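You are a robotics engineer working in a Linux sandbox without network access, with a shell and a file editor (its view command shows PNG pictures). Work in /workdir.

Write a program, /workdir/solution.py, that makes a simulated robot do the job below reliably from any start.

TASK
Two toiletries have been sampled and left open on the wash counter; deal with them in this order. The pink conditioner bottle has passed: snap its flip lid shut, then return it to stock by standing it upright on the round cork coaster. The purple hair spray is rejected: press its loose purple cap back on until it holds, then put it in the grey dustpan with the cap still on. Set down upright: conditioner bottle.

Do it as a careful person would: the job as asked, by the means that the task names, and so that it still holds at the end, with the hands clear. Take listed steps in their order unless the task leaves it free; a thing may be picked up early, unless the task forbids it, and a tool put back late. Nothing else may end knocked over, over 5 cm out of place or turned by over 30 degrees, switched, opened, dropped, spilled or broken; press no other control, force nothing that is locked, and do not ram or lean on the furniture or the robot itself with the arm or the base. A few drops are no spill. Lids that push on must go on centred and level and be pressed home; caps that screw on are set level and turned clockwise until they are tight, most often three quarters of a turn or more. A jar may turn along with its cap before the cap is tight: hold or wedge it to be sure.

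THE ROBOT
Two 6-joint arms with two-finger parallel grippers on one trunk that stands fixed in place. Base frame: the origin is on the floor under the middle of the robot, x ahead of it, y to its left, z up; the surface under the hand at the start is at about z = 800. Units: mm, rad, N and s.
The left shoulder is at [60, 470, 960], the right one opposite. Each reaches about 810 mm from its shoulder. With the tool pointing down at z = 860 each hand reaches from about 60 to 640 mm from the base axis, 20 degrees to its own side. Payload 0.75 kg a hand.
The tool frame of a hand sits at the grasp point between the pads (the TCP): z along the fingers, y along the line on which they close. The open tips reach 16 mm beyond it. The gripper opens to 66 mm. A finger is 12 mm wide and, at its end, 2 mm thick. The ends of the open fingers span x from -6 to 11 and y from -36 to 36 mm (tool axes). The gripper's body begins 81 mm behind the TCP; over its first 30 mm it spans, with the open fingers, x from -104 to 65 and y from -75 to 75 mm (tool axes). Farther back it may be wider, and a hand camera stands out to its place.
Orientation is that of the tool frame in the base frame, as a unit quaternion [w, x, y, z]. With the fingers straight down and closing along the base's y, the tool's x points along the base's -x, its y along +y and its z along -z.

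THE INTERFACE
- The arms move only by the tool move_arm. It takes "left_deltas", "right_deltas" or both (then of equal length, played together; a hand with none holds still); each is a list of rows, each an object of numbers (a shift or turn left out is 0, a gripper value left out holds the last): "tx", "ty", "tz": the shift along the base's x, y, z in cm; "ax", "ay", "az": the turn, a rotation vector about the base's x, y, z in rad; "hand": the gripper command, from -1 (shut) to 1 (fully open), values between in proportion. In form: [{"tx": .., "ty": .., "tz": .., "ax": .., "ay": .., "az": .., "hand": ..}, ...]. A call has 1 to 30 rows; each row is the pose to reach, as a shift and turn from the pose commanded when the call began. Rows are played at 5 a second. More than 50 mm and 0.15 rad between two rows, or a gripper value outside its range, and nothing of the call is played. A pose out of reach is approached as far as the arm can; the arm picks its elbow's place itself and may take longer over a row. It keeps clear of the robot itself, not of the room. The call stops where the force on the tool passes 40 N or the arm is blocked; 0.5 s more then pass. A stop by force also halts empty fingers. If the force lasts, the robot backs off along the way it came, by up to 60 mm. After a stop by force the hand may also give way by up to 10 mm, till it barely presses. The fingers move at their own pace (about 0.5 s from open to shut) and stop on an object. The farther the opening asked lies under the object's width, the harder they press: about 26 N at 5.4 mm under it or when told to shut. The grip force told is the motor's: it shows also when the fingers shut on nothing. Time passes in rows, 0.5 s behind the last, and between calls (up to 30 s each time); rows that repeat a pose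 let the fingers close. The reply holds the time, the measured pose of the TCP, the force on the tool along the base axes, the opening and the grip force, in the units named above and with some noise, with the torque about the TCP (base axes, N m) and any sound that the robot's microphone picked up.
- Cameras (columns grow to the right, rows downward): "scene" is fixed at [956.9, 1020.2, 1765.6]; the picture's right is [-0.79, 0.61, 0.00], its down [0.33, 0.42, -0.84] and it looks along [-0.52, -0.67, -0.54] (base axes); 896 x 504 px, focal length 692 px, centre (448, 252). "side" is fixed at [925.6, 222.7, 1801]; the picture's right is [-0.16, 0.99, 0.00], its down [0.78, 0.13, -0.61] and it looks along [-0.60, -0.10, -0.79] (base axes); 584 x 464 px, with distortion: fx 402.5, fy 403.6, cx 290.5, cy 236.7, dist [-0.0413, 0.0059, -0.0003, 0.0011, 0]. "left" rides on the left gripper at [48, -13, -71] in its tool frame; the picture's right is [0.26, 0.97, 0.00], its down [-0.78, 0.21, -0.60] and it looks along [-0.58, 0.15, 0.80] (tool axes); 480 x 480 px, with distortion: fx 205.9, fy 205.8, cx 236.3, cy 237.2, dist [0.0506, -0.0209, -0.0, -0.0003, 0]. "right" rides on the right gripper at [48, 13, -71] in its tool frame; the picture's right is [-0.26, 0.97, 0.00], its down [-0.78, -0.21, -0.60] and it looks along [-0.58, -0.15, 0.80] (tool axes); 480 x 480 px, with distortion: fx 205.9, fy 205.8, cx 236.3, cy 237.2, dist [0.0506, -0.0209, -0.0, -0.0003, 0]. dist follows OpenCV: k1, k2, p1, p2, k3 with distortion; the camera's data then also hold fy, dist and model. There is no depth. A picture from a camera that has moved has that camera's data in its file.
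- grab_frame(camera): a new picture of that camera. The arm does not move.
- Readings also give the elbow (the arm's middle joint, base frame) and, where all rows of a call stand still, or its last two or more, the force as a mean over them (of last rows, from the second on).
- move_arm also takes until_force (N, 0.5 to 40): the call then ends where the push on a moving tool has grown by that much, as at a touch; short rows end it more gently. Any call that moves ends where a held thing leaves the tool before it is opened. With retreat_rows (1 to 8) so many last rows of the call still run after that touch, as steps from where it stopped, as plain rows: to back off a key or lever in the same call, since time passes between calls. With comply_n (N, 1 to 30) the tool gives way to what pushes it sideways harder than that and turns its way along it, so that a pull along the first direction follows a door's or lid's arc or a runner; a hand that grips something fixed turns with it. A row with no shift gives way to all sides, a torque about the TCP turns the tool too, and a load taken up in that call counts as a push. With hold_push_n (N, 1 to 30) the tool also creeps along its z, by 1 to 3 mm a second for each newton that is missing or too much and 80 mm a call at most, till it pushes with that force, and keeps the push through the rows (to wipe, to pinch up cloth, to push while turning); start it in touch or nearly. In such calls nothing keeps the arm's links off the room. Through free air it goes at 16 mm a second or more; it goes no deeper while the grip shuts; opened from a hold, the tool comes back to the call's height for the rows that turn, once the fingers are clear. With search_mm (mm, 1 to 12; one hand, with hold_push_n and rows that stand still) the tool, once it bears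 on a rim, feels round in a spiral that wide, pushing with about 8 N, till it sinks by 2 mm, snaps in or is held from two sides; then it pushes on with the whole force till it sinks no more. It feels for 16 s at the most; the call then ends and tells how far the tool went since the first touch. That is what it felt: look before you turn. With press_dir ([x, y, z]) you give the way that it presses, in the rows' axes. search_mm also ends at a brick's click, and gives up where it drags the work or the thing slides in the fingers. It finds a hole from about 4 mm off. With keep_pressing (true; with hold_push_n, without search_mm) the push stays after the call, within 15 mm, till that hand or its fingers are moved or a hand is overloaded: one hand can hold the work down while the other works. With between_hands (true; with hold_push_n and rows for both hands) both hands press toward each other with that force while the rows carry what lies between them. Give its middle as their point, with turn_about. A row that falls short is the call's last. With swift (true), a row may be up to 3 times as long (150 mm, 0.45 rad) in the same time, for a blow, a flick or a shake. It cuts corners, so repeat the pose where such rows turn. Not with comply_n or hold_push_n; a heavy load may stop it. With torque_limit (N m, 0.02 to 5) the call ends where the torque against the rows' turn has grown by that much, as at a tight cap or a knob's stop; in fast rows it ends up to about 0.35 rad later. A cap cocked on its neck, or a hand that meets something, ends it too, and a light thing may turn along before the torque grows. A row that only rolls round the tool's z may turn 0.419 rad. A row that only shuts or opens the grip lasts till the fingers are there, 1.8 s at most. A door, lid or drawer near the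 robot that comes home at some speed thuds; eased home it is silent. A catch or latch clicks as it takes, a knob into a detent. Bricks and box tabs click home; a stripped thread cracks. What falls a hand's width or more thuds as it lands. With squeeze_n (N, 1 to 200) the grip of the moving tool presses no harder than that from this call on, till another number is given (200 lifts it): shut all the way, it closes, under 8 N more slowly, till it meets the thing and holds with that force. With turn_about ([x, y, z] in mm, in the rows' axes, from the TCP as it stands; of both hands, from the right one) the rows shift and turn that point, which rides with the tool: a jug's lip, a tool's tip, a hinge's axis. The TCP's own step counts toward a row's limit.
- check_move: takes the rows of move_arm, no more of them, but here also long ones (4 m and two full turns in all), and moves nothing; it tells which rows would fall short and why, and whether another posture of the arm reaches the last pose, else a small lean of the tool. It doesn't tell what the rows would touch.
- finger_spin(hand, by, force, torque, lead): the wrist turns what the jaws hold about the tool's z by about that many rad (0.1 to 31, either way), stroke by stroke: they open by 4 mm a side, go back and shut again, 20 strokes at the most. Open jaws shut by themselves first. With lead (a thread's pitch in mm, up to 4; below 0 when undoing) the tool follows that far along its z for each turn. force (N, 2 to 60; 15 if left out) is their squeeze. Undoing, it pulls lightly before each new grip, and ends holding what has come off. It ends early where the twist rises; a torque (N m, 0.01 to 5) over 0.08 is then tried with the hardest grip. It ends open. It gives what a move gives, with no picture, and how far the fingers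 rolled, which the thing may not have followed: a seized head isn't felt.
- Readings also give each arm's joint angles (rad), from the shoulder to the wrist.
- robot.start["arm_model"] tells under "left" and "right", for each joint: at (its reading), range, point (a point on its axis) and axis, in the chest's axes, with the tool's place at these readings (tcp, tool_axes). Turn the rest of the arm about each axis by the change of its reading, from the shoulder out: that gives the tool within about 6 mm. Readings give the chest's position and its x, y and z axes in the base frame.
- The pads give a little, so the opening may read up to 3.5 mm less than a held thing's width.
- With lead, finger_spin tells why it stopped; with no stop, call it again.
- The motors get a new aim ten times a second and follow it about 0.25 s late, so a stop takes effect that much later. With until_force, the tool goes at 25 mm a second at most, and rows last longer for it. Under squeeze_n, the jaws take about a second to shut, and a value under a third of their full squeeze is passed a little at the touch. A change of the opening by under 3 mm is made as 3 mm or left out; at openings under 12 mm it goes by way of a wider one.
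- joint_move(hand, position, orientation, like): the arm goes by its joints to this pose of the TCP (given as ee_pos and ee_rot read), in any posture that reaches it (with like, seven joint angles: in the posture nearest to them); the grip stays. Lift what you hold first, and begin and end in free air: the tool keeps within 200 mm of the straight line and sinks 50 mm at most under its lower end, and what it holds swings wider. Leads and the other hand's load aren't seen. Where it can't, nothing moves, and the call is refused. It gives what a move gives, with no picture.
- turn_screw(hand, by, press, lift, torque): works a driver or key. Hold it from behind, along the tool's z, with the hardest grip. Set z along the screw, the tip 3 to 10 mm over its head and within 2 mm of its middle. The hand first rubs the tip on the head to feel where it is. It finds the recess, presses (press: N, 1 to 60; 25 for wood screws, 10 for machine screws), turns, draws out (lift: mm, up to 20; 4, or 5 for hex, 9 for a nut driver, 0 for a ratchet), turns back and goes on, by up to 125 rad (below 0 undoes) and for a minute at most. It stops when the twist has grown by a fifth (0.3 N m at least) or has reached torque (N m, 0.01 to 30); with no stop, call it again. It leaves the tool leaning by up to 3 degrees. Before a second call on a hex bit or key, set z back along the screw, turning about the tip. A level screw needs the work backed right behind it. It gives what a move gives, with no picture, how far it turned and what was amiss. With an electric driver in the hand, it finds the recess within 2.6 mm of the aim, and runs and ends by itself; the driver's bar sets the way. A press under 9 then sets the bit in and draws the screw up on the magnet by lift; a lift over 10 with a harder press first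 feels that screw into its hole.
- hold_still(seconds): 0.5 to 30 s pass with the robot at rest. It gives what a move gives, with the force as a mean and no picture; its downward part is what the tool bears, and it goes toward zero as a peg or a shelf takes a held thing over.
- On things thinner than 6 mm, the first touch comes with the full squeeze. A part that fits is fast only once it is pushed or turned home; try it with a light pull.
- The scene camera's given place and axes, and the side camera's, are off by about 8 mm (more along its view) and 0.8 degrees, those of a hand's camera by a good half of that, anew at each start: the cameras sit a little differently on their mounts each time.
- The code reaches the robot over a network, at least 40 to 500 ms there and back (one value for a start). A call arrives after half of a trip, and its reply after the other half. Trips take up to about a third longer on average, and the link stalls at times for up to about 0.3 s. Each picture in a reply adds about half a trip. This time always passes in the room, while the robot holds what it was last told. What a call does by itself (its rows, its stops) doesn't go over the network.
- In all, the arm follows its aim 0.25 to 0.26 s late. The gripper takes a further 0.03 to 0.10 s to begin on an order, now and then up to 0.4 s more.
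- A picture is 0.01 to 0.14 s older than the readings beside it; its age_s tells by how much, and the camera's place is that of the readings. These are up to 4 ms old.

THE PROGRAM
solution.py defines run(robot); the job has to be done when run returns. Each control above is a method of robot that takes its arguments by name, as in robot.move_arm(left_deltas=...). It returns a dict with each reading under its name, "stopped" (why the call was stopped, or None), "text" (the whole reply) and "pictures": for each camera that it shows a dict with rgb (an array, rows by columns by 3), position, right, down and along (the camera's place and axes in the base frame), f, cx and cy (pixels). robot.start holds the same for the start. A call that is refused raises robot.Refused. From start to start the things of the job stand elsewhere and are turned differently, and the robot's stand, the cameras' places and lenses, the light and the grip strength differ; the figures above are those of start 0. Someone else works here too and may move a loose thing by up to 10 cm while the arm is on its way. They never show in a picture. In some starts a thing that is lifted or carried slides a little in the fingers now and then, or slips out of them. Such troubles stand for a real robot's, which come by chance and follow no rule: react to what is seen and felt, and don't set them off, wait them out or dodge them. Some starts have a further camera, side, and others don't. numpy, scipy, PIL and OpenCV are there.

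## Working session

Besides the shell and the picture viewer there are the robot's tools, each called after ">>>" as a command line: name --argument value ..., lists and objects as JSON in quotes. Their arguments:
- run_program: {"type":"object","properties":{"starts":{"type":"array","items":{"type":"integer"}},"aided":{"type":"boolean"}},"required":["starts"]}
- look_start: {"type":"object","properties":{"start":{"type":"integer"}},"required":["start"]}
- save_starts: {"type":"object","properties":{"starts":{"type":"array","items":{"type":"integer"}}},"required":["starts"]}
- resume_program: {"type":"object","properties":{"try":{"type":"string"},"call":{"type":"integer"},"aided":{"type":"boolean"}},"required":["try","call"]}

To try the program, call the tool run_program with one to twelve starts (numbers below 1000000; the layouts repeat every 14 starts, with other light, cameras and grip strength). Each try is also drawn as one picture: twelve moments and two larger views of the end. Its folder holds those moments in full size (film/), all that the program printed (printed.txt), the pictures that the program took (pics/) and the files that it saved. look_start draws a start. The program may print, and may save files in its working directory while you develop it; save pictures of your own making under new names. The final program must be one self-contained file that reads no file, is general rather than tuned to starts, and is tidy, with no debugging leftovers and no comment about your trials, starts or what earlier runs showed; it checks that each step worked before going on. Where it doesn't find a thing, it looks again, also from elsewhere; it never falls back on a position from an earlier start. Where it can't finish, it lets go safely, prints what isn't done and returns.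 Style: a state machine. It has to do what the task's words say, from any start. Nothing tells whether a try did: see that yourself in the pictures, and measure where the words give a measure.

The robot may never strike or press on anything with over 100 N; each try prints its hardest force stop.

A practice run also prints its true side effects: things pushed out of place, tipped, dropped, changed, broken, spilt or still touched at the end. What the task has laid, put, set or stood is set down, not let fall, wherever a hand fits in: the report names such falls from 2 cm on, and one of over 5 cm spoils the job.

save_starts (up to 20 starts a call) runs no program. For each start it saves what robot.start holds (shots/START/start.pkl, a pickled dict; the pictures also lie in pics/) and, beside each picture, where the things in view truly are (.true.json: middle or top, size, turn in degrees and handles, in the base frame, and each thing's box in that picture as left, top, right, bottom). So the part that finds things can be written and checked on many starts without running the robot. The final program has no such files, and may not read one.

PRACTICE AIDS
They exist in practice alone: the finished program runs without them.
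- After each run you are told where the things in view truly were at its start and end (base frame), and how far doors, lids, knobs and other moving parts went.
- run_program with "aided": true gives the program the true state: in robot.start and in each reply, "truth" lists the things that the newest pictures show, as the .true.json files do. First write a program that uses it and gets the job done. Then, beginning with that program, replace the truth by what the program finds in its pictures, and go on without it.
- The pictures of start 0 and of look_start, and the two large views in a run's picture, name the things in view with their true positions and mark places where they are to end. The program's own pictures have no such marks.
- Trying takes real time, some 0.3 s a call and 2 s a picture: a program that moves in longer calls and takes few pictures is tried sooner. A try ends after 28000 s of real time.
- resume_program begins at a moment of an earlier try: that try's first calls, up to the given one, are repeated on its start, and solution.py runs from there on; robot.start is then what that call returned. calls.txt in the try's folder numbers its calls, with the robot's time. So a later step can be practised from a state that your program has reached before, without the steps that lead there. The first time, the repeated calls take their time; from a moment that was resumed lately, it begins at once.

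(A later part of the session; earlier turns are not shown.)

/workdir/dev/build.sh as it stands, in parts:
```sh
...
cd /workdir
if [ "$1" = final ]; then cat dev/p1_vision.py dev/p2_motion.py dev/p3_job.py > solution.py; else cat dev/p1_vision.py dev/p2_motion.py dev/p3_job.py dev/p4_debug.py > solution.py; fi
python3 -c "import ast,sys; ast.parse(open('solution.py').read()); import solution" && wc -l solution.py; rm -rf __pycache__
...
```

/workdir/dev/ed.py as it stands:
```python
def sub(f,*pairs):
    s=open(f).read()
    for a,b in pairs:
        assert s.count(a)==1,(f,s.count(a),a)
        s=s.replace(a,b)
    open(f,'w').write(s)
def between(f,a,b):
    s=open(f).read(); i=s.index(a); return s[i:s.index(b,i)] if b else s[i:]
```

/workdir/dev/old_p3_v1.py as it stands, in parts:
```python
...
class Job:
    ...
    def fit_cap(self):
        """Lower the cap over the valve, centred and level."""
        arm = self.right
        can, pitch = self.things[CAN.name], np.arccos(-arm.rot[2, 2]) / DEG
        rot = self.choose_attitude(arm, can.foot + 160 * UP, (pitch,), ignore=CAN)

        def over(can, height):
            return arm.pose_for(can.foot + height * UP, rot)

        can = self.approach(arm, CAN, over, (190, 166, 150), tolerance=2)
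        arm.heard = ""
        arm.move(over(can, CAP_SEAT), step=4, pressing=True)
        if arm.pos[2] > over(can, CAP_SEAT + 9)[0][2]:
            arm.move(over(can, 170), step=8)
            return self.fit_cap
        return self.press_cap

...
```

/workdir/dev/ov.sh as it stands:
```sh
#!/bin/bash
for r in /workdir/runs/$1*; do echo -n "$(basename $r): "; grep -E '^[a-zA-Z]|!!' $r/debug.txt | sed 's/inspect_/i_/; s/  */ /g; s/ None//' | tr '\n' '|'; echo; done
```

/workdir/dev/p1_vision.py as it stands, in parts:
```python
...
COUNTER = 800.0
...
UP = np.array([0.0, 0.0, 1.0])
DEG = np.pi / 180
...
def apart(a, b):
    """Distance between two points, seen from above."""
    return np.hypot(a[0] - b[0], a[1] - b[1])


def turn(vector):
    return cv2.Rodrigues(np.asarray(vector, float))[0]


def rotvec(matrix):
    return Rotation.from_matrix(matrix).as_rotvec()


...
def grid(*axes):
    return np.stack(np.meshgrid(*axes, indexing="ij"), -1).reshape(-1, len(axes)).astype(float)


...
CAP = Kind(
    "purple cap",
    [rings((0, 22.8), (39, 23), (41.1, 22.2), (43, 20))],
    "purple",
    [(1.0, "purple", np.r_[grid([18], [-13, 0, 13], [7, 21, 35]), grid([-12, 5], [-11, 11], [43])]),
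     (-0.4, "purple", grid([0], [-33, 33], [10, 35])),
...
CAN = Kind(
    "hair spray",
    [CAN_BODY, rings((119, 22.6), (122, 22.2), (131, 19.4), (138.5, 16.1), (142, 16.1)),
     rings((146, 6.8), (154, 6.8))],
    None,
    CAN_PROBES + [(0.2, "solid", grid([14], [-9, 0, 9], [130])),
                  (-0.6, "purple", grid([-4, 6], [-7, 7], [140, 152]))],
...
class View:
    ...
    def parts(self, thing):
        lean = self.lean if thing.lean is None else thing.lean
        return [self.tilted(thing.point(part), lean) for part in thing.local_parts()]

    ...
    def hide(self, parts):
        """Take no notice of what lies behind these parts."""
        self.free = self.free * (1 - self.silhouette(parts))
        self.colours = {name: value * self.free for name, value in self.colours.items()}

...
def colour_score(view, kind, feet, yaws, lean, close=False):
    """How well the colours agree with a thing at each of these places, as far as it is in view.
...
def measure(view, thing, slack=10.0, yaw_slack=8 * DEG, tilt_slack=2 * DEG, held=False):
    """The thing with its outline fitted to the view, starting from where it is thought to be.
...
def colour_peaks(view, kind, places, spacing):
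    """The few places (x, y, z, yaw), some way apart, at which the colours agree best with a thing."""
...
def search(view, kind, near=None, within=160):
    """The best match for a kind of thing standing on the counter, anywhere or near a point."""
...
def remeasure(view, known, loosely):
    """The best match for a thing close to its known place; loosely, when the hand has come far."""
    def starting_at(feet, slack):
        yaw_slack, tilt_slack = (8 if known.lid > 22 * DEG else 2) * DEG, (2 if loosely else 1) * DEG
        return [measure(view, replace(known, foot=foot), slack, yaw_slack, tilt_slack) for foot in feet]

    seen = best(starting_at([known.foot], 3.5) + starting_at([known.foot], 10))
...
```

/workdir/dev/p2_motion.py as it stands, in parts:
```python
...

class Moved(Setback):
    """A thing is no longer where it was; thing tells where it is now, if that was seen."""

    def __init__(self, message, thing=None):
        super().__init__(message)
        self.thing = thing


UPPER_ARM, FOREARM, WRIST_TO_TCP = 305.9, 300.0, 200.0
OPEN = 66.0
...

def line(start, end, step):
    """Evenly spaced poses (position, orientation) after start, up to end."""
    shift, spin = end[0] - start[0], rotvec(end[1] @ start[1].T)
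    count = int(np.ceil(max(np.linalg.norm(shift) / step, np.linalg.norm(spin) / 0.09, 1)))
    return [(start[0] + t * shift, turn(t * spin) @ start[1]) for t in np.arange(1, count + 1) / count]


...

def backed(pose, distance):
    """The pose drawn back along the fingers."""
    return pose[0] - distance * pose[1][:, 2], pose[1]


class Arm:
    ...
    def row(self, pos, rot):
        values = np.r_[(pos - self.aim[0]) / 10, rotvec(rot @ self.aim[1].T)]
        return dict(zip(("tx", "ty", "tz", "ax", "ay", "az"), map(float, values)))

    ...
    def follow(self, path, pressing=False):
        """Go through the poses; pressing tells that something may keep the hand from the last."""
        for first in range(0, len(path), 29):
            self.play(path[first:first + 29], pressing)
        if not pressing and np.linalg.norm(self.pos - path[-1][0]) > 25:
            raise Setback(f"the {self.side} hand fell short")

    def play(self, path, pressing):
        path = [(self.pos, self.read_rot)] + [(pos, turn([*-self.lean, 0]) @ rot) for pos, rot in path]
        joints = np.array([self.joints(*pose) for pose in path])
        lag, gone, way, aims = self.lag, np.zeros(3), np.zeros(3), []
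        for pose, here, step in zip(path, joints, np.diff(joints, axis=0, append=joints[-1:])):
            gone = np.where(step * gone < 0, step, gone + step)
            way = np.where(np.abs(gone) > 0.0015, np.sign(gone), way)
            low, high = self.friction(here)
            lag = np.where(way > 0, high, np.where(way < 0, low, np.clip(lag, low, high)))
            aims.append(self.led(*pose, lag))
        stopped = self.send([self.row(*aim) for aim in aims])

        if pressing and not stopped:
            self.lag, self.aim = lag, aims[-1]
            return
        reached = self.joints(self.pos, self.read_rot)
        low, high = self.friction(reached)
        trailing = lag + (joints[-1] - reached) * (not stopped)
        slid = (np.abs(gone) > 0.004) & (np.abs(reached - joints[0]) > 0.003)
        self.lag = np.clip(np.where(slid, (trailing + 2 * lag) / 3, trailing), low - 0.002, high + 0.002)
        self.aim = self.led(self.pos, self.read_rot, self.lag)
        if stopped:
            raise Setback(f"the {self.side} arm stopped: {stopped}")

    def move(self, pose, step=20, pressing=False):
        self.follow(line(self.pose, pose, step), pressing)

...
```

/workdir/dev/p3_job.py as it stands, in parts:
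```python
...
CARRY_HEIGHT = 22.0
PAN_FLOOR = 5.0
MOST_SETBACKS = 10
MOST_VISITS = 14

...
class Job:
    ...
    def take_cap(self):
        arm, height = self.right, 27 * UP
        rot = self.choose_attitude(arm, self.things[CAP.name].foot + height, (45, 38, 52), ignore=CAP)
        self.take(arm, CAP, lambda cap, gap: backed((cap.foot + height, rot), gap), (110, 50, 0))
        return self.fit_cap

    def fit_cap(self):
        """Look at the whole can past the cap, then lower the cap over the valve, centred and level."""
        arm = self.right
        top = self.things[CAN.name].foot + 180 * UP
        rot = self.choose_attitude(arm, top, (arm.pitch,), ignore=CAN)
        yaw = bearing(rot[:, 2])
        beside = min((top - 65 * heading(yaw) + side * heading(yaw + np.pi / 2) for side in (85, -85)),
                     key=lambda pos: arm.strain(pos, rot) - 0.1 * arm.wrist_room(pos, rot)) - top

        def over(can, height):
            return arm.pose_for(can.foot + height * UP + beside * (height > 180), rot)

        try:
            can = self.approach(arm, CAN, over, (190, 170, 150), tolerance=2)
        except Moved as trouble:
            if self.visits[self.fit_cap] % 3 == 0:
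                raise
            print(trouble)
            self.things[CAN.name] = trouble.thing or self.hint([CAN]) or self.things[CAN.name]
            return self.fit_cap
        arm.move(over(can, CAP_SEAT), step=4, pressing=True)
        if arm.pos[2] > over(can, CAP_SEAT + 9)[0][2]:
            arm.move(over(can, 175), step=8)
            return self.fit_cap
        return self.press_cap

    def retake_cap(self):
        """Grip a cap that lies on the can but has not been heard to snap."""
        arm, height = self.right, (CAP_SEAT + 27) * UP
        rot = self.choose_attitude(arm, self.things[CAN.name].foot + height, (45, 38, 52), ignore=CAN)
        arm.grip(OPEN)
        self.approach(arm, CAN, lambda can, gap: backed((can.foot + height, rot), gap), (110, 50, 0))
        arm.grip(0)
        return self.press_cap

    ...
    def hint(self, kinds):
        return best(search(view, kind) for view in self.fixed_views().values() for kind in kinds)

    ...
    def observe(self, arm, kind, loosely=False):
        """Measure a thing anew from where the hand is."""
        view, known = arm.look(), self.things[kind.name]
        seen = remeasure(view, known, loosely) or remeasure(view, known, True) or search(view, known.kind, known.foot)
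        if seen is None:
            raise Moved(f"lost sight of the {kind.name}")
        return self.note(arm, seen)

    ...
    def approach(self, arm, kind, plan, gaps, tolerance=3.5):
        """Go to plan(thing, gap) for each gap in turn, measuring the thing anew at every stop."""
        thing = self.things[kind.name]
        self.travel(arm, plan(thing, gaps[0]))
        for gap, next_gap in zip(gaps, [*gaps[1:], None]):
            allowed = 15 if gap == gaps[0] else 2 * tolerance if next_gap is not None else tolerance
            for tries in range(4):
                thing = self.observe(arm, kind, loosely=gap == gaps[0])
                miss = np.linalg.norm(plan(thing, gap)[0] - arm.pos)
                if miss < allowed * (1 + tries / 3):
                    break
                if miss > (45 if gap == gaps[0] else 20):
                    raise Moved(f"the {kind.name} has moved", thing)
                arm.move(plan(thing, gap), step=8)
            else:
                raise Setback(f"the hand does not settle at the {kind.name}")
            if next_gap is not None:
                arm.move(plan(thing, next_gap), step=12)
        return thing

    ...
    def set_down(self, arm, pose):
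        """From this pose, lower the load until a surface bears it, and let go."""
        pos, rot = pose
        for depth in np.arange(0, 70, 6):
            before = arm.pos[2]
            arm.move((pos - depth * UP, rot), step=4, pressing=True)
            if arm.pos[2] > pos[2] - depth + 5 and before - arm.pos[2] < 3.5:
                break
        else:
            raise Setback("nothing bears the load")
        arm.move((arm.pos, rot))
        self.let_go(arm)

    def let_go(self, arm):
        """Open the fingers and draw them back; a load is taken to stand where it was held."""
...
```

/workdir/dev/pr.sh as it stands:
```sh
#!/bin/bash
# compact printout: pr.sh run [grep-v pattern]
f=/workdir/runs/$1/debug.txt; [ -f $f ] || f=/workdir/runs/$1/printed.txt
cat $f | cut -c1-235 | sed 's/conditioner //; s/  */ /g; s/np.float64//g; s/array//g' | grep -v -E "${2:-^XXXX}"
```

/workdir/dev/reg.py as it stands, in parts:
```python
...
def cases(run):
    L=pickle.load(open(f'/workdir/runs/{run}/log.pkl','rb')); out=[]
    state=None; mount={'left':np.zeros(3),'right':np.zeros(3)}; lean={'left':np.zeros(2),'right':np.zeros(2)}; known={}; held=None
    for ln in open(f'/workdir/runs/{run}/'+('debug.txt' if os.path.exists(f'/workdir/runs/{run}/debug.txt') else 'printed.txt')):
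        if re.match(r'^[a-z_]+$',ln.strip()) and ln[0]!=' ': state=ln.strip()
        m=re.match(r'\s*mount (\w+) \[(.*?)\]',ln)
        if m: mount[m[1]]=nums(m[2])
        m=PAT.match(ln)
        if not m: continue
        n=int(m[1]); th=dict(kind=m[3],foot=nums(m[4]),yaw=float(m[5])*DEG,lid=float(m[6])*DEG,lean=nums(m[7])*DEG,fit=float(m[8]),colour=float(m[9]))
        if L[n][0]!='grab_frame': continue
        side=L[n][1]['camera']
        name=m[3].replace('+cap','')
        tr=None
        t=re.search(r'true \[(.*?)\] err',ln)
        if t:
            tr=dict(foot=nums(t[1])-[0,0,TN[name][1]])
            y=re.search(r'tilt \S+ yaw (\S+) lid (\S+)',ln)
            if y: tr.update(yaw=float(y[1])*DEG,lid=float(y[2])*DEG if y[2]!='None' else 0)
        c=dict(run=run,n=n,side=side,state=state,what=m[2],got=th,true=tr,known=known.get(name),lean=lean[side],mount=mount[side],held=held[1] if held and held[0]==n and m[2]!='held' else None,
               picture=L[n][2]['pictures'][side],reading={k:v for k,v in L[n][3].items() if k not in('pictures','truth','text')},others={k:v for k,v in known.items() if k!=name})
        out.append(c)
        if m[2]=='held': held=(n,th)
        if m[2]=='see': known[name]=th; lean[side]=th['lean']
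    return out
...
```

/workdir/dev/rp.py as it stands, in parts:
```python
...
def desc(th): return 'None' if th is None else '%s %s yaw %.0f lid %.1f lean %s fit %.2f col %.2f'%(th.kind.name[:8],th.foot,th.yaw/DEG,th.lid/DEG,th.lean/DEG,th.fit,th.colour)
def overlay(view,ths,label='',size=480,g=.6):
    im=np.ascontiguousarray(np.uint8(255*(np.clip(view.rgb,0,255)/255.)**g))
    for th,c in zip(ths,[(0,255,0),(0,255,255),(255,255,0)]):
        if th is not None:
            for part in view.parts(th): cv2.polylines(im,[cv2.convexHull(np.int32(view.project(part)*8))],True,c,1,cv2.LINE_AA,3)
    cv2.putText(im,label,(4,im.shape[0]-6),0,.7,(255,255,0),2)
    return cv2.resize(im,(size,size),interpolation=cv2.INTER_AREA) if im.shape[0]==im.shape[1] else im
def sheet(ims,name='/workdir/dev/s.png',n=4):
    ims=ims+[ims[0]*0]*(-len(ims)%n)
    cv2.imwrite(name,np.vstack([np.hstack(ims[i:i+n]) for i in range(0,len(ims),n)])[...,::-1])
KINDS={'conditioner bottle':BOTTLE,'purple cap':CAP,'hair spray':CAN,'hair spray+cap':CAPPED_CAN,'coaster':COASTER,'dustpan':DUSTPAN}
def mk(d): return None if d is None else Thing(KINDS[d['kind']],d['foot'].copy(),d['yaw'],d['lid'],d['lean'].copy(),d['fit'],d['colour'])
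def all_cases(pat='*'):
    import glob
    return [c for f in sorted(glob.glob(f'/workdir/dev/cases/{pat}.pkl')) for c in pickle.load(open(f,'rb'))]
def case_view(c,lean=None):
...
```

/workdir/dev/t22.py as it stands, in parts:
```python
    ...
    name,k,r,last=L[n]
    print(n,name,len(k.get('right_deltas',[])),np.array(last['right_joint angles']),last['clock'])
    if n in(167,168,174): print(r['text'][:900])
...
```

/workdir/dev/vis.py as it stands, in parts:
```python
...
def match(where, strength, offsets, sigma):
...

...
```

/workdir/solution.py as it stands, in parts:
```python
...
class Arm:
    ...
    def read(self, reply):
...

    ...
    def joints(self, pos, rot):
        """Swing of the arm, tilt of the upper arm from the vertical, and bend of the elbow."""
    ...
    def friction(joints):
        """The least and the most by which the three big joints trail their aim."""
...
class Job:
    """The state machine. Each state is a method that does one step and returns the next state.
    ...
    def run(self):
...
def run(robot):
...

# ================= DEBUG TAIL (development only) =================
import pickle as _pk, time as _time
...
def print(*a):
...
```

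```bash
cd /workdir; dev/ov.sh 017; for s in 10 12; do echo == $s; dev/pr.sh 017_start$s marks | cut -c1-200 | grep -B5 -A2 -E 'setback' | head -50; done
```

```text
017_start10: i_bottle|tip_lid|snap_lid| !! 29 click|i_bottle|take_bottle|stand_bottle|i_bottle|i_spray|take_cap|fit_cap|press_cap| !! 116 snap|i_spray|take_can|bin_can|setback: row 1 steps farther than a row can; nothing moved|setback: row 1 steps farther than a row can; nothing moved|i_spray|All done.|calls 160 clock 240.8 real 588|
017_start11: i_bottle|tip_lid|snap_lid| !! 29 click|i_bottle|take_bottle|stand_bottle|i_bottle|i_spray|take_cap|fit_cap|press_cap| !! 120 snap|i_spray|take_can|bin_can|i_spray|All done.|calls 164 clock 218.2 real 532|
017_start12: i_bottle|tip_lid|snap_lid| !! 25 click|i_bottle|take_bottle|stand_bottle|i_bottle|i_spray|take_cap|fit_cap|the hair spray has moved|fit_cap|the hair spray has moved|fit_cap|setback: the hair spray has moved|i_spray|take_cap|fit_cap|press_cap| !! 161 snap|i_spray|take_can|bin_can|setback: row 1 steps farther than a row can; nothing moved|setback: row 1 steps farther than a row can; nothing moved|i_spray|All done.|calls 207 clock 267.0 real 644|
017_start13: i_bottle|tip_lid|snap_lid| !! 31 click|i_bottle|take_bottle|stand_bottle|i_bottle|i_spray|take_cap|fit_cap|press_cap| !! 122 snap|i_spray|take_can|bin_can|i_spray|All done.|calls 169 clock 216.1 real 556|
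017_start8: i_bottle|tip_lid|snap_lid| !! 25 click|i_bottle|take_bottle|stand_bottle|i_bottle|i_spray|take_cap|fit_cap|press_cap| !! 114 snap|i_spray|take_can|bin_can|i_spray|All done.|calls 165 clock 246.5 real 582|
017_start9: i_bottle|tip_lid|snap_lid| !! 25 click|i_bottle|take_bottle|stand_bottle|i_bottle|i_spray|take_cap|fit_cap|press_cap| !! 111 snap|i_spray|take_can|bin_can|i_spray|All done.|calls 156 clock 205.7 real 506|
== 10
 151 r press [ -1.9 -5.3 -20.3] to [375. 86.2 894.2] yaw 91 pitch 54 err [-1.9 -3.2 -7.3] [-1. 0.7 0.3] F [2.6, 3.0, 4.5] op 46.7 t 222.5
 152 r press [ 0.1 3.9 -0.5] to [375.1 90.1 893.7] yaw 91 pitch 55 err [-1.8 0.7 -1.8] [-0.4 0.5 0.5] F [-11.3, -15.9, 2.7] op 46.7 t 223.8
 153 r press [-0.3 0.7 -0.2] to [374.8 90.8 893.5] yaw 91 pitch 55 err [-2.1 1.4 4. ] [0.5 0.4 0.5] F [9.9, 10.9, 8.3] op 46.7 t 225.3
 154 r press [-0.3 0.7 -0.3] to [374.5 91.5 893.2] yaw 91 pitch 56 err [-2.4 2.1 9.7] [0.8 0.1 0.3] F [8.1, 7.6, 11.8] op 46.7 t 227.0
 154 r move [0. 0. 0.] to [374.5 91.5 893.2] yaw 91 pitch 56 err [0. 0. 0.] [0.8 0.1 0.3] F [8.1, 7.6, 11.8] op 46.7 t 227.0
setback: row 1 steps farther than a row can; nothing moved
 154 r move [0. 0. 0.] to [374.5 91.5 893.2] yaw 91 pitch 56 err [ 0. 0. -20.] [0. 0. 0.] F [8.1, 7.6, 11.8] op 46.7 t 227.0
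setback: row 1 steps farther than a row can; nothing moved
 155 grip (66.0,) {} 65.6
 156 r move [ 1.9 -66.9 48.4] to [374.2 19.7 925.6] yaw 91 pitch 54 err [ 0.5 -2.1 1.5] [0. 0. 0.] F [11.3, 14.6, -5.2] op 65.6 t 232.1
== 12
the hair spray has moved
fit_cap
 112 r move [-31.8 -29.3 17.3] to [ 357.5 -202. 998.3] yaw -4 pitch 52 err [-0.4 -0.8 0.2] [-0. -0. -0.3] F [8.1, 12.0, -1.0] op 43.7 t 145.7
 113 held purple cap [ 357.4 -202.3 970.7] yaw -13 lid 0.0 lean [1.6 2.9] fit 0.68 col 1.00 in hand [21.6 -0.3 17.1] d [ 0. -1.8 -0.6] true [ 350. -207. 984.] err [7.4 4.7 8.2] tilt 2
 113 see hair spray [ 393.4 -263.2 814. ] yaw 0 lid 0.0 lean [-2.6 -2.3] fit 0.71 col 0.77 true [ 377. -263. 877.] err [16.4 -0.2 14. ] tilt 0
setback: the hair spray has moved
 114 r move [-0.5 0.4 21.2] to [ 357. -201.6 1019.5] yaw -6 pitch 57 err [-0.5 0.4 1.2] [ 0.4 -0.1 -0.2] F [1.6, -2.3, -10.3] op 43.7 t 147.8
 115 r move [ -63.7 33.6 -144.1] to [ 293.3 -168. 875.4] yaw 9 pitch 52 err [ 0.4 -1.5 -1.1] [-0.5 -0.3 -0.1] F [2.1, 4.0, 4.9] op 43.7 t 150.5
--
 198 r press [ -1.2 0.6 -10.1] to [369.8 28.5 901.8] yaw 89 pitch 54 err [-1.6 1.5 1.1] [0.1 0.3 0.4] F [-11.5, -11.2, 1.5] op 46.5 t 251.4
 199 r press [-2.9 -3. -9.3] to [366.9 25.5 892.5] yaw 89 pitch 53 err [-4.5 -1.5 -2.2] [-0.3 1. 0.4] F [1.3, 1.7, 4.3] op 46.5 t 252.7
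 200 r press [3.4 3.1 0.1] to [370.3 28.6 892.6] yaw 89 pitch 54 err [-1.1 1.6 3.9] [0.3 0.4 0.6] F [-8.8, -9.5, 4.3] op 46.5 t 254.0
 201 r press [0. 0. 0.] to [370.3 28.6 892.6] yaw 89 pitch 55 err [-1.1 1.6 9.9] [1.1 0.4 0.2] F [9.5, 10.6, 10.1] op 46.5 t 255.6
 201 r move [0. 0. 0.] to [370.3 28.6 892.6] yaw 89 pitch 55 err [0. 0. 0.] [1.1 0.4 0.2] F [9.5, 10.6, 10.1] op 46.5 t 255.6
setback: row 1 steps farther than a row can; nothing moved
 201 r move [0. 0. 0.] to [370.3 28.6 892.6] yaw 89 pitch 55 err [ 0. 0. -20.] [0. 0. 0.] F [9.5, 10.6, 10.1] op 46.5 t 255.6
setback: row 1 steps farther than a row can; nothing moved
 202 grip (66.0,) {} 65.7
 203 r move [ -0.9 -64. 51.6] to [367.7 -40.1 931.4] yaw 89 pitch 54 err [ 0. -0.1 3.5] [ 0.6 -0.1 0.1] F [11.1, 11.9, -5.9] op 65.7 t 259.9
```

```bash
cd /workdir; for s in 8 9 10 11 12 13; do echo == $s; dev/pr.sh 017_start$s marks | sed -n '/^fit_cap/,/^inspect_spray/p' | grep -E 'see|held|press' | sed -E 's/yaw -?[0-9]+ lid 0.0//; s/in hand.*true/true/; s/purple //; s/ \[[^]]*\] F/ F/' | cut -c1-150 | sed -n '1,2p;$p;/press/{x;p;x;p;q};h'; done
```

```text
== 8
 105 held cap [ 357. -286.5 992. ]  lean [-0.1 -2.8] fit 0.70 col 1.00 true [ 364. -290. 1017.] err [-7. 3.5 -3.5] tilt 3
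 105 see hair spray [ 409.5 -387.6 796.1]  lean [-1.4 -1. ] fit 0.79 col 0.92 true [ 414. -394. 877.] err [-4.5 6.4 -3.9] tilt 0
 111 see hair spray [ 409.3 -393.1 800. ]  lean [-2.4 -0.5] fit 0.78 col 0.99 true [ 414. -394. 877.] err [-4.7 0.9 0. ] tilt 0
 112 r press [ -0.5 -0.1 -27.6] to [ 411.6 -394.4 949.9] yaw -6 pitch 45 err [-0.9 -0.7 1.4] F [-1.3, 1.5, 6.4] op 46.1 t 173.5
== 9
 103 held cap [ 507.5 -403.9 988.1]  lean [-1.7 4.5] fit 0.81 col 1.00 true [ 508. -401. 1008.] err [-0.5 -2.9 1.6] tilt 3
 103 see hair spray [ 479.8 -307.5 800.6]  lean [0. 2.6] fit 0.75 col 0.84 true [ 479. -303. 877.] err [ 0.8 -4.5 0.6] tilt 0
 107 see hair spray [ 477.8 -307.8 802. ]  lean [-1.6 3.1] fit 0.80 col 0.96 true [ 479. -303. 877.] err [-1.2 -4.8 2. ] tilt 0
 108 r press [ -0.8 -1.1 -24.4] to [ 479.9 -305.6 953.7] yaw 54 pitch 42 err [-1.4 -0.6 1.3] F [3.5, 0.6, 7.5] op 46.3 t 145.1
== 10
 107 held cap [ 281.2 -119.4 986.1]  lean [2.2 1.5] fit 0.77 col 1.00 true [ 276. -121. 1006.] err [5.2 1.6 1.6] tilt 0
 107 see hair spray [ 377.5 -166.7 800.1]  lean [2.8 3. ] fit 0.81 col 0.97 true [ 373. -170. 877.] err [4.5 3.3 0.1] tilt 0
 113 see hair spray [ 377.8 -168.1 799.4]  lean [3.6 1.4] fit 0.78 col 0.99 true [ 373. -170. 877.] err [ 4.8 1.9 -0.6] tilt 0
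 114 r press [ -1.4 -1.8 -26.7] to [ 378.6 -168.9 949.6] yaw 25 pitch 46 err [ 0.1 -1.7 2.6] F [-0.6, 1.2, 9.3] op 46.4 t 173.2
== 11
 109 held cap [ 376. -242.5 984.6]  lean [-0.1 -2. ] fit 0.80 col 1.00 true [ 374. -242. 1008.] err [ 2. -0.5 -1.9] tilt 2
 109 see hair spray [ 423.7 -342.9 797.3]  lean [ 0.1 -0.1] fit 0.78 col 0.88 true [ 424. -344. 877.] err [-0.3 1.1 -2.7] tilt 0
 117 see hair spray [ 425. -344. 797.9]  lean [-0.2 -0.4] fit 0.75 col 0.98 true [ 424. -344. 877.] err [ 1. 0. -2.1] tilt 0
 118 r press [ 3.4 0.5 -23.8] to [ 430.6 -345.9 947. ] yaw -10 pitch 45 err [1.8 0.8 2.8] F [-0.6, 1.6, 8.1] op 45.8 t 156.9
== 12
 103 held cap [ 297.8 -202.9 986.3]  lean [0. 0.7] fit 0.72 col 1.00 true [ 290. -206. 1001.] err [7.8 3.1 6.8] tilt 1
 103 see hair spray [ 384.3 -257.9 806.8]  lean [0.3 2.1] fit 0.79 col 0.88 true [ 377. -263. 877.] err [7.3 5.1 6.8] tilt 0
 113 see hair spray [ 393.4 -263.2 814. ]  lean [-2.6 -2.3] fit 0.71 col 0.77 true [ 377. -263. 877.] err [16.4 -0.2 14. ] tilt 0
 116 r press [-1.4 4.6 3.3] to [ 291.9 -163.4 878.7] yaw 10 pitch 51 err [-1. 3.1 2.2] F [-1.2, -1.1, -9.9] op 43.7 t 151.7
== 13
 111 held cap [ 275.6 -242.8 987.7]  lean [1.1 3.2] fit 0.76 col 0.97 true [ 271. -247. 1006.] err [4.6 4.2 3.2] tilt 1
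 111 see hair spray [ 356.7 -306.8 802.3]  lean [1.7 3.1] fit 0.81 col 0.94 true [ 352. -313. 877.] err [4.7 6.2 2.3] tilt 0
 119 see hair spray [ 355.4 -310.1 800.4]  lean [1.9 0.8] fit 0.78 col 1.00 true [ 352. -313. 877.] err [3.4 2.9 0.4] tilt 0
 120 r press [ 0.2 0. -25.7] to [ 358.2 -311.1 950.2] yaw 8 pitch 45 err [-0.4 -0.2 2.2] F [-2.4, 2.7, 9.7] op 46.0 t 154.6
```

```bash
cd /workdir/dev; cat > replay.py <<'E'
"""offline replay of a run's own solution.py against its log; stops at call N and gives the job"""
import sys,pickle,types,numpy as np
class Stop(BaseException): pass
def replay(run,upto,src=None):
    L=pickle.load(open(f'/workdir/runs/{run}/log.pkl','rb'))
    s=src or open(f'/workdir/runs/{run}/solution.py').read().split('# ================= DEBUG')[0]
    S=types.ModuleType('R'); sys.modules['R']=S; exec(compile(s,'R','exec'),S.__dict__); S.print=lambda *a:None
    class R:
        start=L[0][2]; n=0
        class Refused(Exception): pass
        def __getattr__(s,name):
            def f(**k):
                if s.n>=upto: s.call=(name,k); raise Stop
                s.n+=1; assert L[s.n][0]==name,(s.n,name,L[s.n][0]); return L[s.n][2]
            return f
    r=R(); job=S.Job(r)
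    try: job.run()
    except Stop: pass
    return S,job,r.call,L
E
python3 - <<'E'
from replay import *
np.set_printoptions(precision=3,suppress=True)
S,job,call,L=replay('017_start10',154)
print(call); a=job.right; print(a.aim[0],a.pos,a.lag,a.friction(a.joints(a.pos,a.read_rot)))
for n in range(151,155): print([np.round(list(r.values()),3) for r in L[n][1]['right_deltas']])
E
```

```text
('move_arm', {'right_deltas': [{'tx': 0.3968389288377409, 'ty': 1.0250014431001546, 'tz': 5.734651531338784, 'ax': 0.08114167703094974, 'ay': -0.05087242715831077, 'az': 0.005532874081779192}, {'tx': 0.39540417028688923, 'ty': 1.0288950363980802, 'tz': 5.74278505986922, 'ax': 0.06814470045458983, 'ay': -0.05285722761401727, 'az': -1.9786555212457096e-06}]})
[374.56   90.029 878.439] [374.5  91.5 893.2] [0.004 0.008 0.   ] [[-0.004 -0.046 -0.032]
 [ 0.004  0.008  0.   ]]
[array([-0.487, -0.625, -1.394, -0.027,  0.021, -0.   ]), array([-0.489, -0.679, -1.717, -0.026,  0.022, -0.001]), array([-0.105, -0.95 , -2.04 , -0.024,  0.023, -0.009]), array([-0.106, -1.004, -2.363, -0.023,  0.024, -0.009]), array([-0.108, -1.058, -2.685, -0.022,  0.024, -0.01 ])]
[array([-0.085,  0.529,  0.525,  0.007, -0.008,  0.012]), array([ 0.1  ,  0.848,  0.668,  0.025, -0.02 ,  0.007])]
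[array([-0.677, -0.564, -1.448, -0.032,  0.028,  0.008]), array([-0.587, -0.599, -1.656, -0.029,  0.024,  0.004]), array([-0.497, -0.634, -1.864, -0.025,  0.02 , -0.   ])]
[array([-0.21 ,  0.139,  0.396,  0.008,  0.007,  0.009]), array([-0.141,  0.092,  0.065,  0.005,  0.004,  0.006]), array([-0.072,  0.044, -0.267,  0.003,  0.002,  0.003]), array([-0.003, -0.004, -0.598,  0.   , -0.   , -0.   ])]
```

```bash
cd /workdir; dev/pr.sh 017_start12 marks | sed -n '/^fit_cap/,/^inspect_spray/p' | sed -E 's/yaw -?[0-9]+ lid 0.0//; s/in hand.*true/true/; s/purple //' | cut -c1-150 | head -22; ls runs/017_start12
```

```text
fit_cap
 102 r move [ 3.4 -39.6 155. ] to [ 297.8 -202.6 1013.9] yaw 11 pitch 51 err [-1.7 -1.1 -1.9] [-0.6 0.5 0.2] F [0.1, -0.7, -10.8] op 43.7 t 135.3
 103 held cap [ 297.8 -202.9 986.3]  lean [0. 0.7] fit 0.72 col 1.00 true [ 290. -206. 1001.] err [7.8 3.1 6.8] tilt 1
 103 see hair spray [ 384.3 -257.9 806.8]  lean [0.3 2.1] fit 0.79 col 0.88 true [ 377. -263. 877.] err [7.3 5.1 6.8] tilt 0
 104 r move [ 5.6 14.5 8.8] to [ 303.4 -188.1 1022.7] yaw 12 pitch 51 err [ 0.1 -0.4 -1.6] [ 0.3 0.4 -0.1] F [-1.3, -12.5, -4.3] op 43.7 t 137.4
 105 held cap [ 303.3 -187.8 995.1]  lean [0.3 1.9] fit 0.68 col 1.00 true [ 296. -191. 1009.] err [7.3 3.2 7.6] tilt 0
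 105 see hair spray [ 383. -257.2 806.5]  lean [0.6 2.7] fit 0.78 col 0.87 true [ 377. -263. 877.] err [6. 5.8 6.5] tilt 0
 106 r move [ 80.9 -70.8 -17.6] to [ 384.3 -258.9 1005.1] yaw 11 pitch 51 err [ 1.2 -1.4 1. ] [-0.5 -0.2 -0.7] F [-1.4, 3.2, 6.3] op 43.7 t 140.6
 107 held cap [ 384.7 -258.4 977.1]  lean [0.5 2.8] fit 0.73 col 1.00 true [ 379. -263. 994.] err [5.7 4.6 4.6] tilt 2
 107 see hair spray [ 451.3 -261.5 763.4]  lean [-0.8 2.4] fit 0.62 col 0.92 true [ 377. -263. 877.] err [ 74.3 1.5 -36.6] tilt 0
the hair spray has moved
fit_cap
 109 r move [ 5. 86.2 -24.1] to [ 389.3 -172.7 981. ] yaw -1 pitch 52 err [ 0.6 2. -0.4] [ 0.1 -0.2 1.1] F [-5.8, -11.9, -2.2] op 43.7 t 143.4
 110 held cap [ 389.9 -171.7 953. ]  lean [-1.6 2.2] fit 0.74 col 1.00 true [ 384. -178. 967.] err [5.9 6.3 7.5] tilt 1
 110 see hair spray [ 418.6 -288.8 780.1]  lean [0.5 2.4] fit 0.73 col 0.82 true [ 377. -263. 877.] err [ 41.6 -25.8 -19.9] tilt 0
the hair spray has moved
fit_cap
 112 r move [-31.8 -29.3 17.3] to [ 357.5 -202. 998.3] yaw -4 pitch 52 err [-0.4 -0.8 0.2] [-0. -0. -0.3] F [8.1, 12.0, -1.0] op 43.7 t 145.7
 113 held cap [ 357.4 -202.3 970.7]  lean [1.6 2.9] fit 0.68 col 1.00 true [ 350. -207. 984.] err [7.4 4.7 8.2] tilt 2
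 113 see hair spray [ 393.4 -263.2 814. ]  lean [-2.6 -2.3] fit 0.71 col 0.77 true [ 377. -263. 877.] err [16.4 -0.2 14. ] tilt 0
setback: the hair spray has moved
 114 r move [-0.5 0.4 21.2] to [ 357. -201.6 1019.5] yaw -6 pitch 57 err [-0.5 0.4 1.2] [ 0.4 -0.1 -0.2] F [1.6, -2.3, -10.3] op 43.7 t 147.8
calls.txt
debug.txt
film
film.png
log.pkl
pics
printed.txt
seen0.jpg
seen1.jpg
seen2.jpg
solution.py
```

```bash
cd /workdir/dev; python3 - <<'E'
from ed import *
sub('p2_motion.py',
(between('p2_motion.py','def line(','def backed('),'''def line(start, end, step, spin_step=0.09):
    """Evenly spaced poses (position, orientation) after start, up to end."""
    shift, spin = end[0] - start[0], rotvec(end[1] @ start[1].T)
    count = int(np.ceil(max(np.linalg.norm(shift) / step, np.linalg.norm(spin) / spin_step, 1)))
    return [(start[0] + t * shift, turn(t * spin) @ start[1]) for t in np.arange(1, count + 1) / count]


def polyline(stops, step, spin_step=0.09):
    """The poses of line() through several stops, of which repeated ones are skipped."""
    legs = [(a, b) for a, b in zip(stops, stops[1:]) if np.abs(a[0] - b[0]).max() + np.abs(a[1] - b[1]).max() > 1e-6]
    return [pose for leg in legs for pose in line(*leg, step, spin_step)] or stops[-1:]


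'''),
('''        for first in range(0, len(path), 29):
            self.play(path[first:first + 29], pressing)''','''        for first in range(0, len(path), 22):
            self.play(path[first:first + 22], pressing)'''),
("[self.row(*aim) for aim in aims]","[self.row(*aim) for aim in polyline([self.aim, *aims], 48, 0.145)]"))
sub('p1_vision.py',
("grid([14], [-9, 0, 9], [130])","grid([14], [-9, 0, 9], [130, 138])"),
('''        return [measure(view, replace(known, foot=foot), slack, yaw_slack, tilt_slack) for foot in feet]
''','''        matches = [measure(view, replace(known, foot=foot), slack, yaw_slack, tilt_slack) for foot in feet]
        return [match for match in matches if abs(match.foot[2] - COUNTER) < 26]
'''))
sub('p3_job.py',
('''        seen = remeasure(view, known, loosely) or remeasure(view, known, True) or search(view, known.kind, known.foot)
''','''        seen = remeasure(view, known, loosely)
        if seen is None:
            seen = search(view, known.kind, known.foot) if loosely else remeasure(view, known, True)
'''),
("        arm.move((arm.pos, rot))\n        self.let_go(arm)","        arm.move(arm.pose)\n        self.let_go(arm)"),
("self.things[CAP.name].foot + height, (45, 38, 52)","self.things[CAP.name].foot + height, CAP_PITCHES"),
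("self.things[CAN.name].foot + height, (45, 38, 52)","self.things[CAN.name].foot + height, CAP_PITCHES"),
("PAN_FLOOR = 5.0\n","PAN_FLOOR = 5.0\nCAP_PITCHES = (40, 45, 35)\n"),
("(190, 170, 150)","(190, 166, 150)"),
('''                if miss > (45 if gap == gaps[0] else 20):
                    raise Moved(f"the {kind.name} has moved", thing)
''','''                if miss > (45 if gap == gaps[0] else 20):
                    raise Moved(f"the {kind.name} has moved")
'''),
('''            self.things[CAN.name] = trouble.thing or self.hint([CAN]) or self.things[CAN.name]
''','''            arm.shift(max(over(self.things[CAN.name], 190)[0][2] - arm.pos[2], 0) * UP, step=10)
            self.things[CAN.name] = self.hint([CAN]) or self.things[CAN.name]
'''))
sub('p2_motion.py',(between('p2_motion.py','class Moved','UPPER_ARM, FOREARM'),'''class Moved(Setback):
    """A thing is no longer where it was."""


'''))
E
./build.sh; python3 reg.py '017_*' >/dev/null; python3 t25.py '017*' | cut -c1-200;  python3 t26.py '017*' | cut -c1-250
```

```text
1381 solution.py
unused globals set()
017_start11 35 conditio [535.8 131.1 793.5] yaw 361 lid 13.2 lean [ 1.2 -4.9] fit 0.80 col 0.90 err [ 5.8 11.1 -6. ] -1.0 -0.0
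017_start11 45 dustpan [430.2   2.9 788.8] yaw 92 lid 0.0 lean [ 1.2 -4.9] fit 0.71 col 0.58 err [ 10.2  22.9 -11.2] 0.0 0.0
017_start12 41 None err None 0.0 0.0
017_start8 121 dustpan [354.6 -52.8 805.1] yaw 92 lid 0.0 lean [-2.   0.1] fit 0.70 col 1.00 err [-15.4  17.2   5.1] 0.0 0.0
017_start8 163 hair spr [329.8 -32.4 799.8] yaw 0 lid 0.0 lean [-2.2 -0.8] fit 0.82 col 0.61 err [-7.2 23.6 -4.2] 0.0 0.0
conditioner bottle 18 [0.74 0.86 0.39] [0.77 0.9  0.42]
coaster 12 [0.8  0.54 0.02] [0.84 0.94 0.02]
dustpan 24 [0.69 0.58 0.09] [0.76 0.99 0.1 ]
hair spray 19 [0.79 0.6  0.08] [0.83 0.84 0.09]
purple cap 7 [0.86 0.99 0.01] [0.86 1.   0.01]
017_start12 107 fit_cap False e inf |  [ 451.3 -261.5  763.4] yaw 0 lid 0.0 lean [-0.8  2.4] fit 0.62 col 0.92 |  [ 5.4 -0.1  2.3] 143
('fit_cap', False) 31 median 0.2 p90 0.5 t 0.08
('fit_cap', True) 62 median 0.2 p90 8.9 t 0.20
('snap_lid', False) 22 median 0.3 p90 0.6 t 0.08
('snap_lid', True) 44 median 0.3 p90 1.1 t 0.41
('take_bottle', False) 24 median 0.6 p90 1.2 t 0.17
('take_bottle', True) 48 median 0.6 p90 1.7 t 0.31
('take_can', False) 23 median 0.2 p90 0.8 t 0.02
('take_can', True) 46 median 0.4 p90 3.6 t 0.15
('take_cap', False) 25 median 0.1 p90 0.3 t 0.04
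('take_cap', True) 50 median 0.2 p90 0.5 t 0.10
('tip_lid', False) 33 median 0.2 p90 1.1 t 0.11
('tip_lid', True) 66 median 0.3 p90 0.9 t 0.41
```

```bash
cd /workdir/dev; ./pr.sh 017_start12 | grep -E '^ ?(3[0-9]|4[0-4]) ' | cut -c1-170; cat > t28.py <<'E'
from rp import *
c=[c for c in all_cases('017_start12') if c['n']==41][0]
arm,v=case_view(c); k=KINDS[c['got']['kind']]
for o in c['others'].values():
    o=mk(o)
    if o.kind.height>100: v.hide(v.parts(replace(o,lean=None)))
m=measure(v,mk(c['got'])); print(desc(m)); print(colour_score(v,k,m.foot[None],np.array([m.yaw]),m.lean))
sheet([overlay(v,[m],'41'),np.uint8(255*np.dstack([v.colours['dark'],v.colours['grey'],v.colours['solid']*.5]))],n=2)
E
python3 t28.py
```

```text
 30 l move [-129.5 58.4 60.3] to [ 340.2 263.9 1100.7] yaw -36 pitch 15 err [ 0.8 -2.4 0.7] [-0.3 -0.4 -0.1] F [0.4, 1.7, -9.6] op 66.0 t 51.8
 31 see bottle [487.3 166.8 800.1] yaw 1 lid 4.8 lean [-0.8 0.5] fit 0.78 col 0.90 true [480. 170. 897.] err [ 7.3 -3.2 0.6] tilt 0 yaw 0 lid -0.0
 34 l move [-150.5 65.3 1.6] to [ 189.7 329.2 1102.3] yaw -47 pitch 15 err [-0.5 0.1 2.3] [ 0. -0.1 0. ] F [6.4, -4.4, 7.0] op 66.0 t 55.5
 35 see coaster [307. 216.6 804. ] yaw 0 lid 0.0 lean [-0.8 0.5] fit 0.84 col 1.00 true [300. 220. 803.] err [ 7. -3.4 4. ] tilt 0
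 40 l move [ 81.3 -156. -6.6] to [ 271. 173.2 1095.7] yaw -55 pitch 14 err [-0.4 0.8 -4.3] [0.5 0.5 0.1] F [-6.5, 10.4, -7.6] op 66.0 t 60.5
 41 see dustpan [374.3 25.1 805. ] yaw 91 lid 0.0 lean [-0.8 0.5] fit 0.68 col 0.73 true [370. 30. 805.] err [ 4.3 -4.9 5. ] tilt None
 42 l move [214.8 100.3 -97.4] to [485.8 273.5 998.3] yaw -88 pitch 55 err [ 1. 0.3 -0.3] [ 0.3 -0.3 0.4] F [-15.3, -0.4, -2.1] op 66.0 t 64.1
 43 see bottle [477.2 165.9 791.8] yaw 1 lid 2.8 lean [-0. -0.6] fit 0.78 col 1.00 true [480. 170. 897.] err [-2.8 -4.1 -7.7] tilt 0 yaw 0 lid -0.0
 44 l move [-14.1 -51. -46. ] to [471.7 222.5 952.3] yaw -90 pitch 55 err [-4.3 -0.8 -3.6] [-0.2 0.8 -0.9] F [4.9, -0.1, 6.1] op 66.0 t 66.6
dustpan [374.3  25.  805.7] yaw 91 lid 0.0 lean [-0.8  0.5] fit 0.67 col 0.73
(array([0.8]), array([1.1]))
```

View /workdir/dev/s.png

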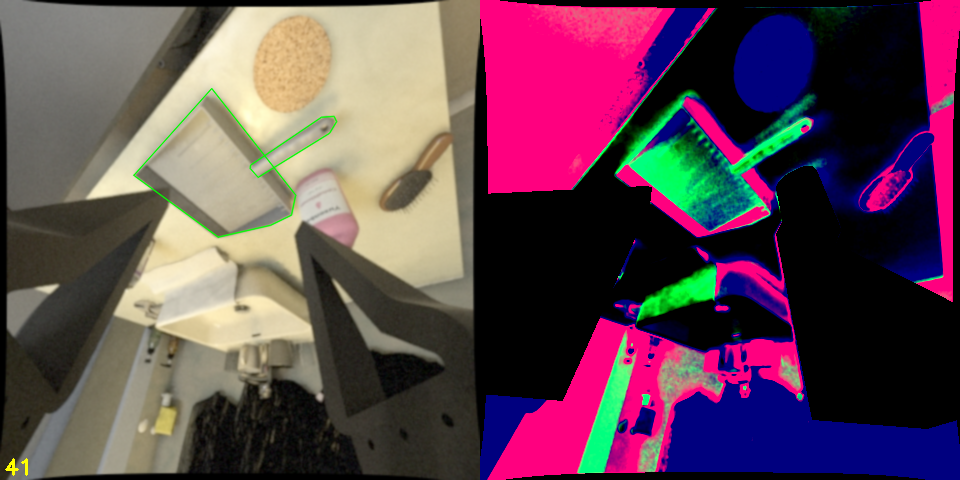

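```bash
cd /workdir/dev; cat >> t28.py <<'E'
places=grid(np.arange(200,720,12),np.arange(-620,520,12),[COUNTER],np.arange(0,360,12)*DEG); places=places[apart(places.T,c['true']['foot']+[30,30,0])<190]
for p in colour_peaks(v,k,places,25): print(p.foot,p.yaw/DEG,colour_score(v,k,p.foot[None],np.array([p.yaw]),v.lean),desc(measure(v,p,yaw_slack=15*DEG)))
E
python3 t28.py; cat t1.py
```

```text
dustpan [374.3  25.  805.7] yaw 91 lid 0.0 lean [-0.8  0.5] fit 0.67 col 0.73
(array([0.8]), array([1.1]))
[380.  16. 800.] 96.0 (array([0.9]), array([1.1])) dustpan [370.   17.1 805.8] yaw 96 lid 0.0 lean [-0.8  0.5] fit 0.40 col 0.73
[416.  16. 800.] 84.0 (array([0.7]), array([1.1])) dustpan [393.6  16.  794.5] yaw 86 lid 0.0 lean [-0.8  0.5] fit 0.31 col 0.65
[356.  -8. 800.] 108.0 (array([0.7]), array([1.])) dustpan [356.7  -0.7 800.1] yaw 107 lid 0.0 lean [-0.8  0.5] fit 0.20 col 0.55
[332.  16. 800.] 96.0 (array([0.7]), array([1.2])) dustpan [326.8  25.4 806.8] yaw 91 lid 0.0 lean [-0.8  0.5] fit 0.28 col 0.55
import sys,time; sys.path.insert(0,'dev')
from p1_vision import *; from data import shot,tcp,show,pickle; from truth import truth; from sheet import sheet
np.set_printoptions(precision=2,suppress=True,linewidth=170)
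class FA:
    def __init__(s,r,side):
        s.pos,s.read_rot,s.opening=tcp(r,side); s.lean=np.zeros(2); s.mount=np.zeros(3)
def hv(pic,a):
    v=View(pic,a); v.hide([a.pos+finger(a.opening,sd,True)@a.read_rot.T for sd in(1,-1)]); return v
def tru(s):
    T={}
    for k in range(s%14,60,14): T.update(truth(k))
    b=np.array(T['conditioner bottle']['centre'])
    return {BOTTLE:b,CAP:b+[-190,-350,0],CAN:np.array(T['hair spray can']['centre']),COASTER:b+[-180,50,0],DUSTPAN:b+[-110,-140,0]}
if __name__=='__main__':
  kinds=[globals()[k] for k in sys.argv[1].split(',')]; R={k:[] for k in kinds}; bad=[]
  for s in range(int(sys.argv[2]),int(sys.argv[3])):
    d=shot(s); T=tru(s)
    for c in('scene','side','right'):
        v=hv(d['pictures'][c],FA(d,c)) if c=='right' else View(d['pictures'][c])
        for k in kinds:
            t0=time.time(); m=search(v,k); dt=time.time()-t0
            if m is None: R[k].append((s,c,-1,0,0,0,dt)); continue
            e=apart(m.foot,T[k]); R[k].append((s,c,e,m.fit,m.colour,0,dt,np.degrees(m.yaw),np.degrees(m.lid)))
            wrong=e>60 or (k is BOTTLE and (abs((m.yaw+np.pi)%(2*np.pi)-np.pi)>.3 or m.lid<1.5)) or (k is DUSTPAN and abs(m.yaw-np.pi/2)>.2)
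            R[k][-1]+=(wrong,)
            if wrong or m.fit*m.colour<.25:
                L=Outline(v,v.parts(m),k.layered)
                if len(L.at):
                    ce=L.at.mean(0); r=max(60,np.ptp(L.at,axis=0).max()*.7); bad.append((show(v,[L],150/r,(ce[0]-r,ce[1]-r,ce[0]+r,ce[1]+r)),'%s %d %s e%.0f q%.2f s%.2f'%('BAD' if wrong else 'low',s,c,e,m.fit,m.colour)))
  for k in kinds:
    ok=[r for r in R[k] if r[2]>=0 and not r[-1]]; no=[r for r in R[k] if r[2]>=0 and r[-1]]
    print(k.name,'ok',len(ok),'wrong',len(no),'none',[r[:2] for r in R[k] if r[2]<0 and r[1]!='right'],sum(r[2]<0 and r[1]=='right' for r in R[k]),'time',np.mean([r[6] for r in R[k]]))
    print('  ok err/q/score pct',np.percentile([[r[2],r[3],r[4],r[3]*r[4]] for r in ok],[0,5,50,95,100],axis=0).T.ravel())
    print('  wrong',[(r[0],r[1],int(r[2]),round(float(r[3]),2),round(float(r[4]),2)) for r in sorted(no,key=lambda r:-r[3]*r[4])[:10]])
  if bad: sheet([b[0] for b in bad[:30]],6,sys.argv[4] if len(sys.argv)>4 else 'dev/s.png',[b[1] for b in bad[:30]])
```

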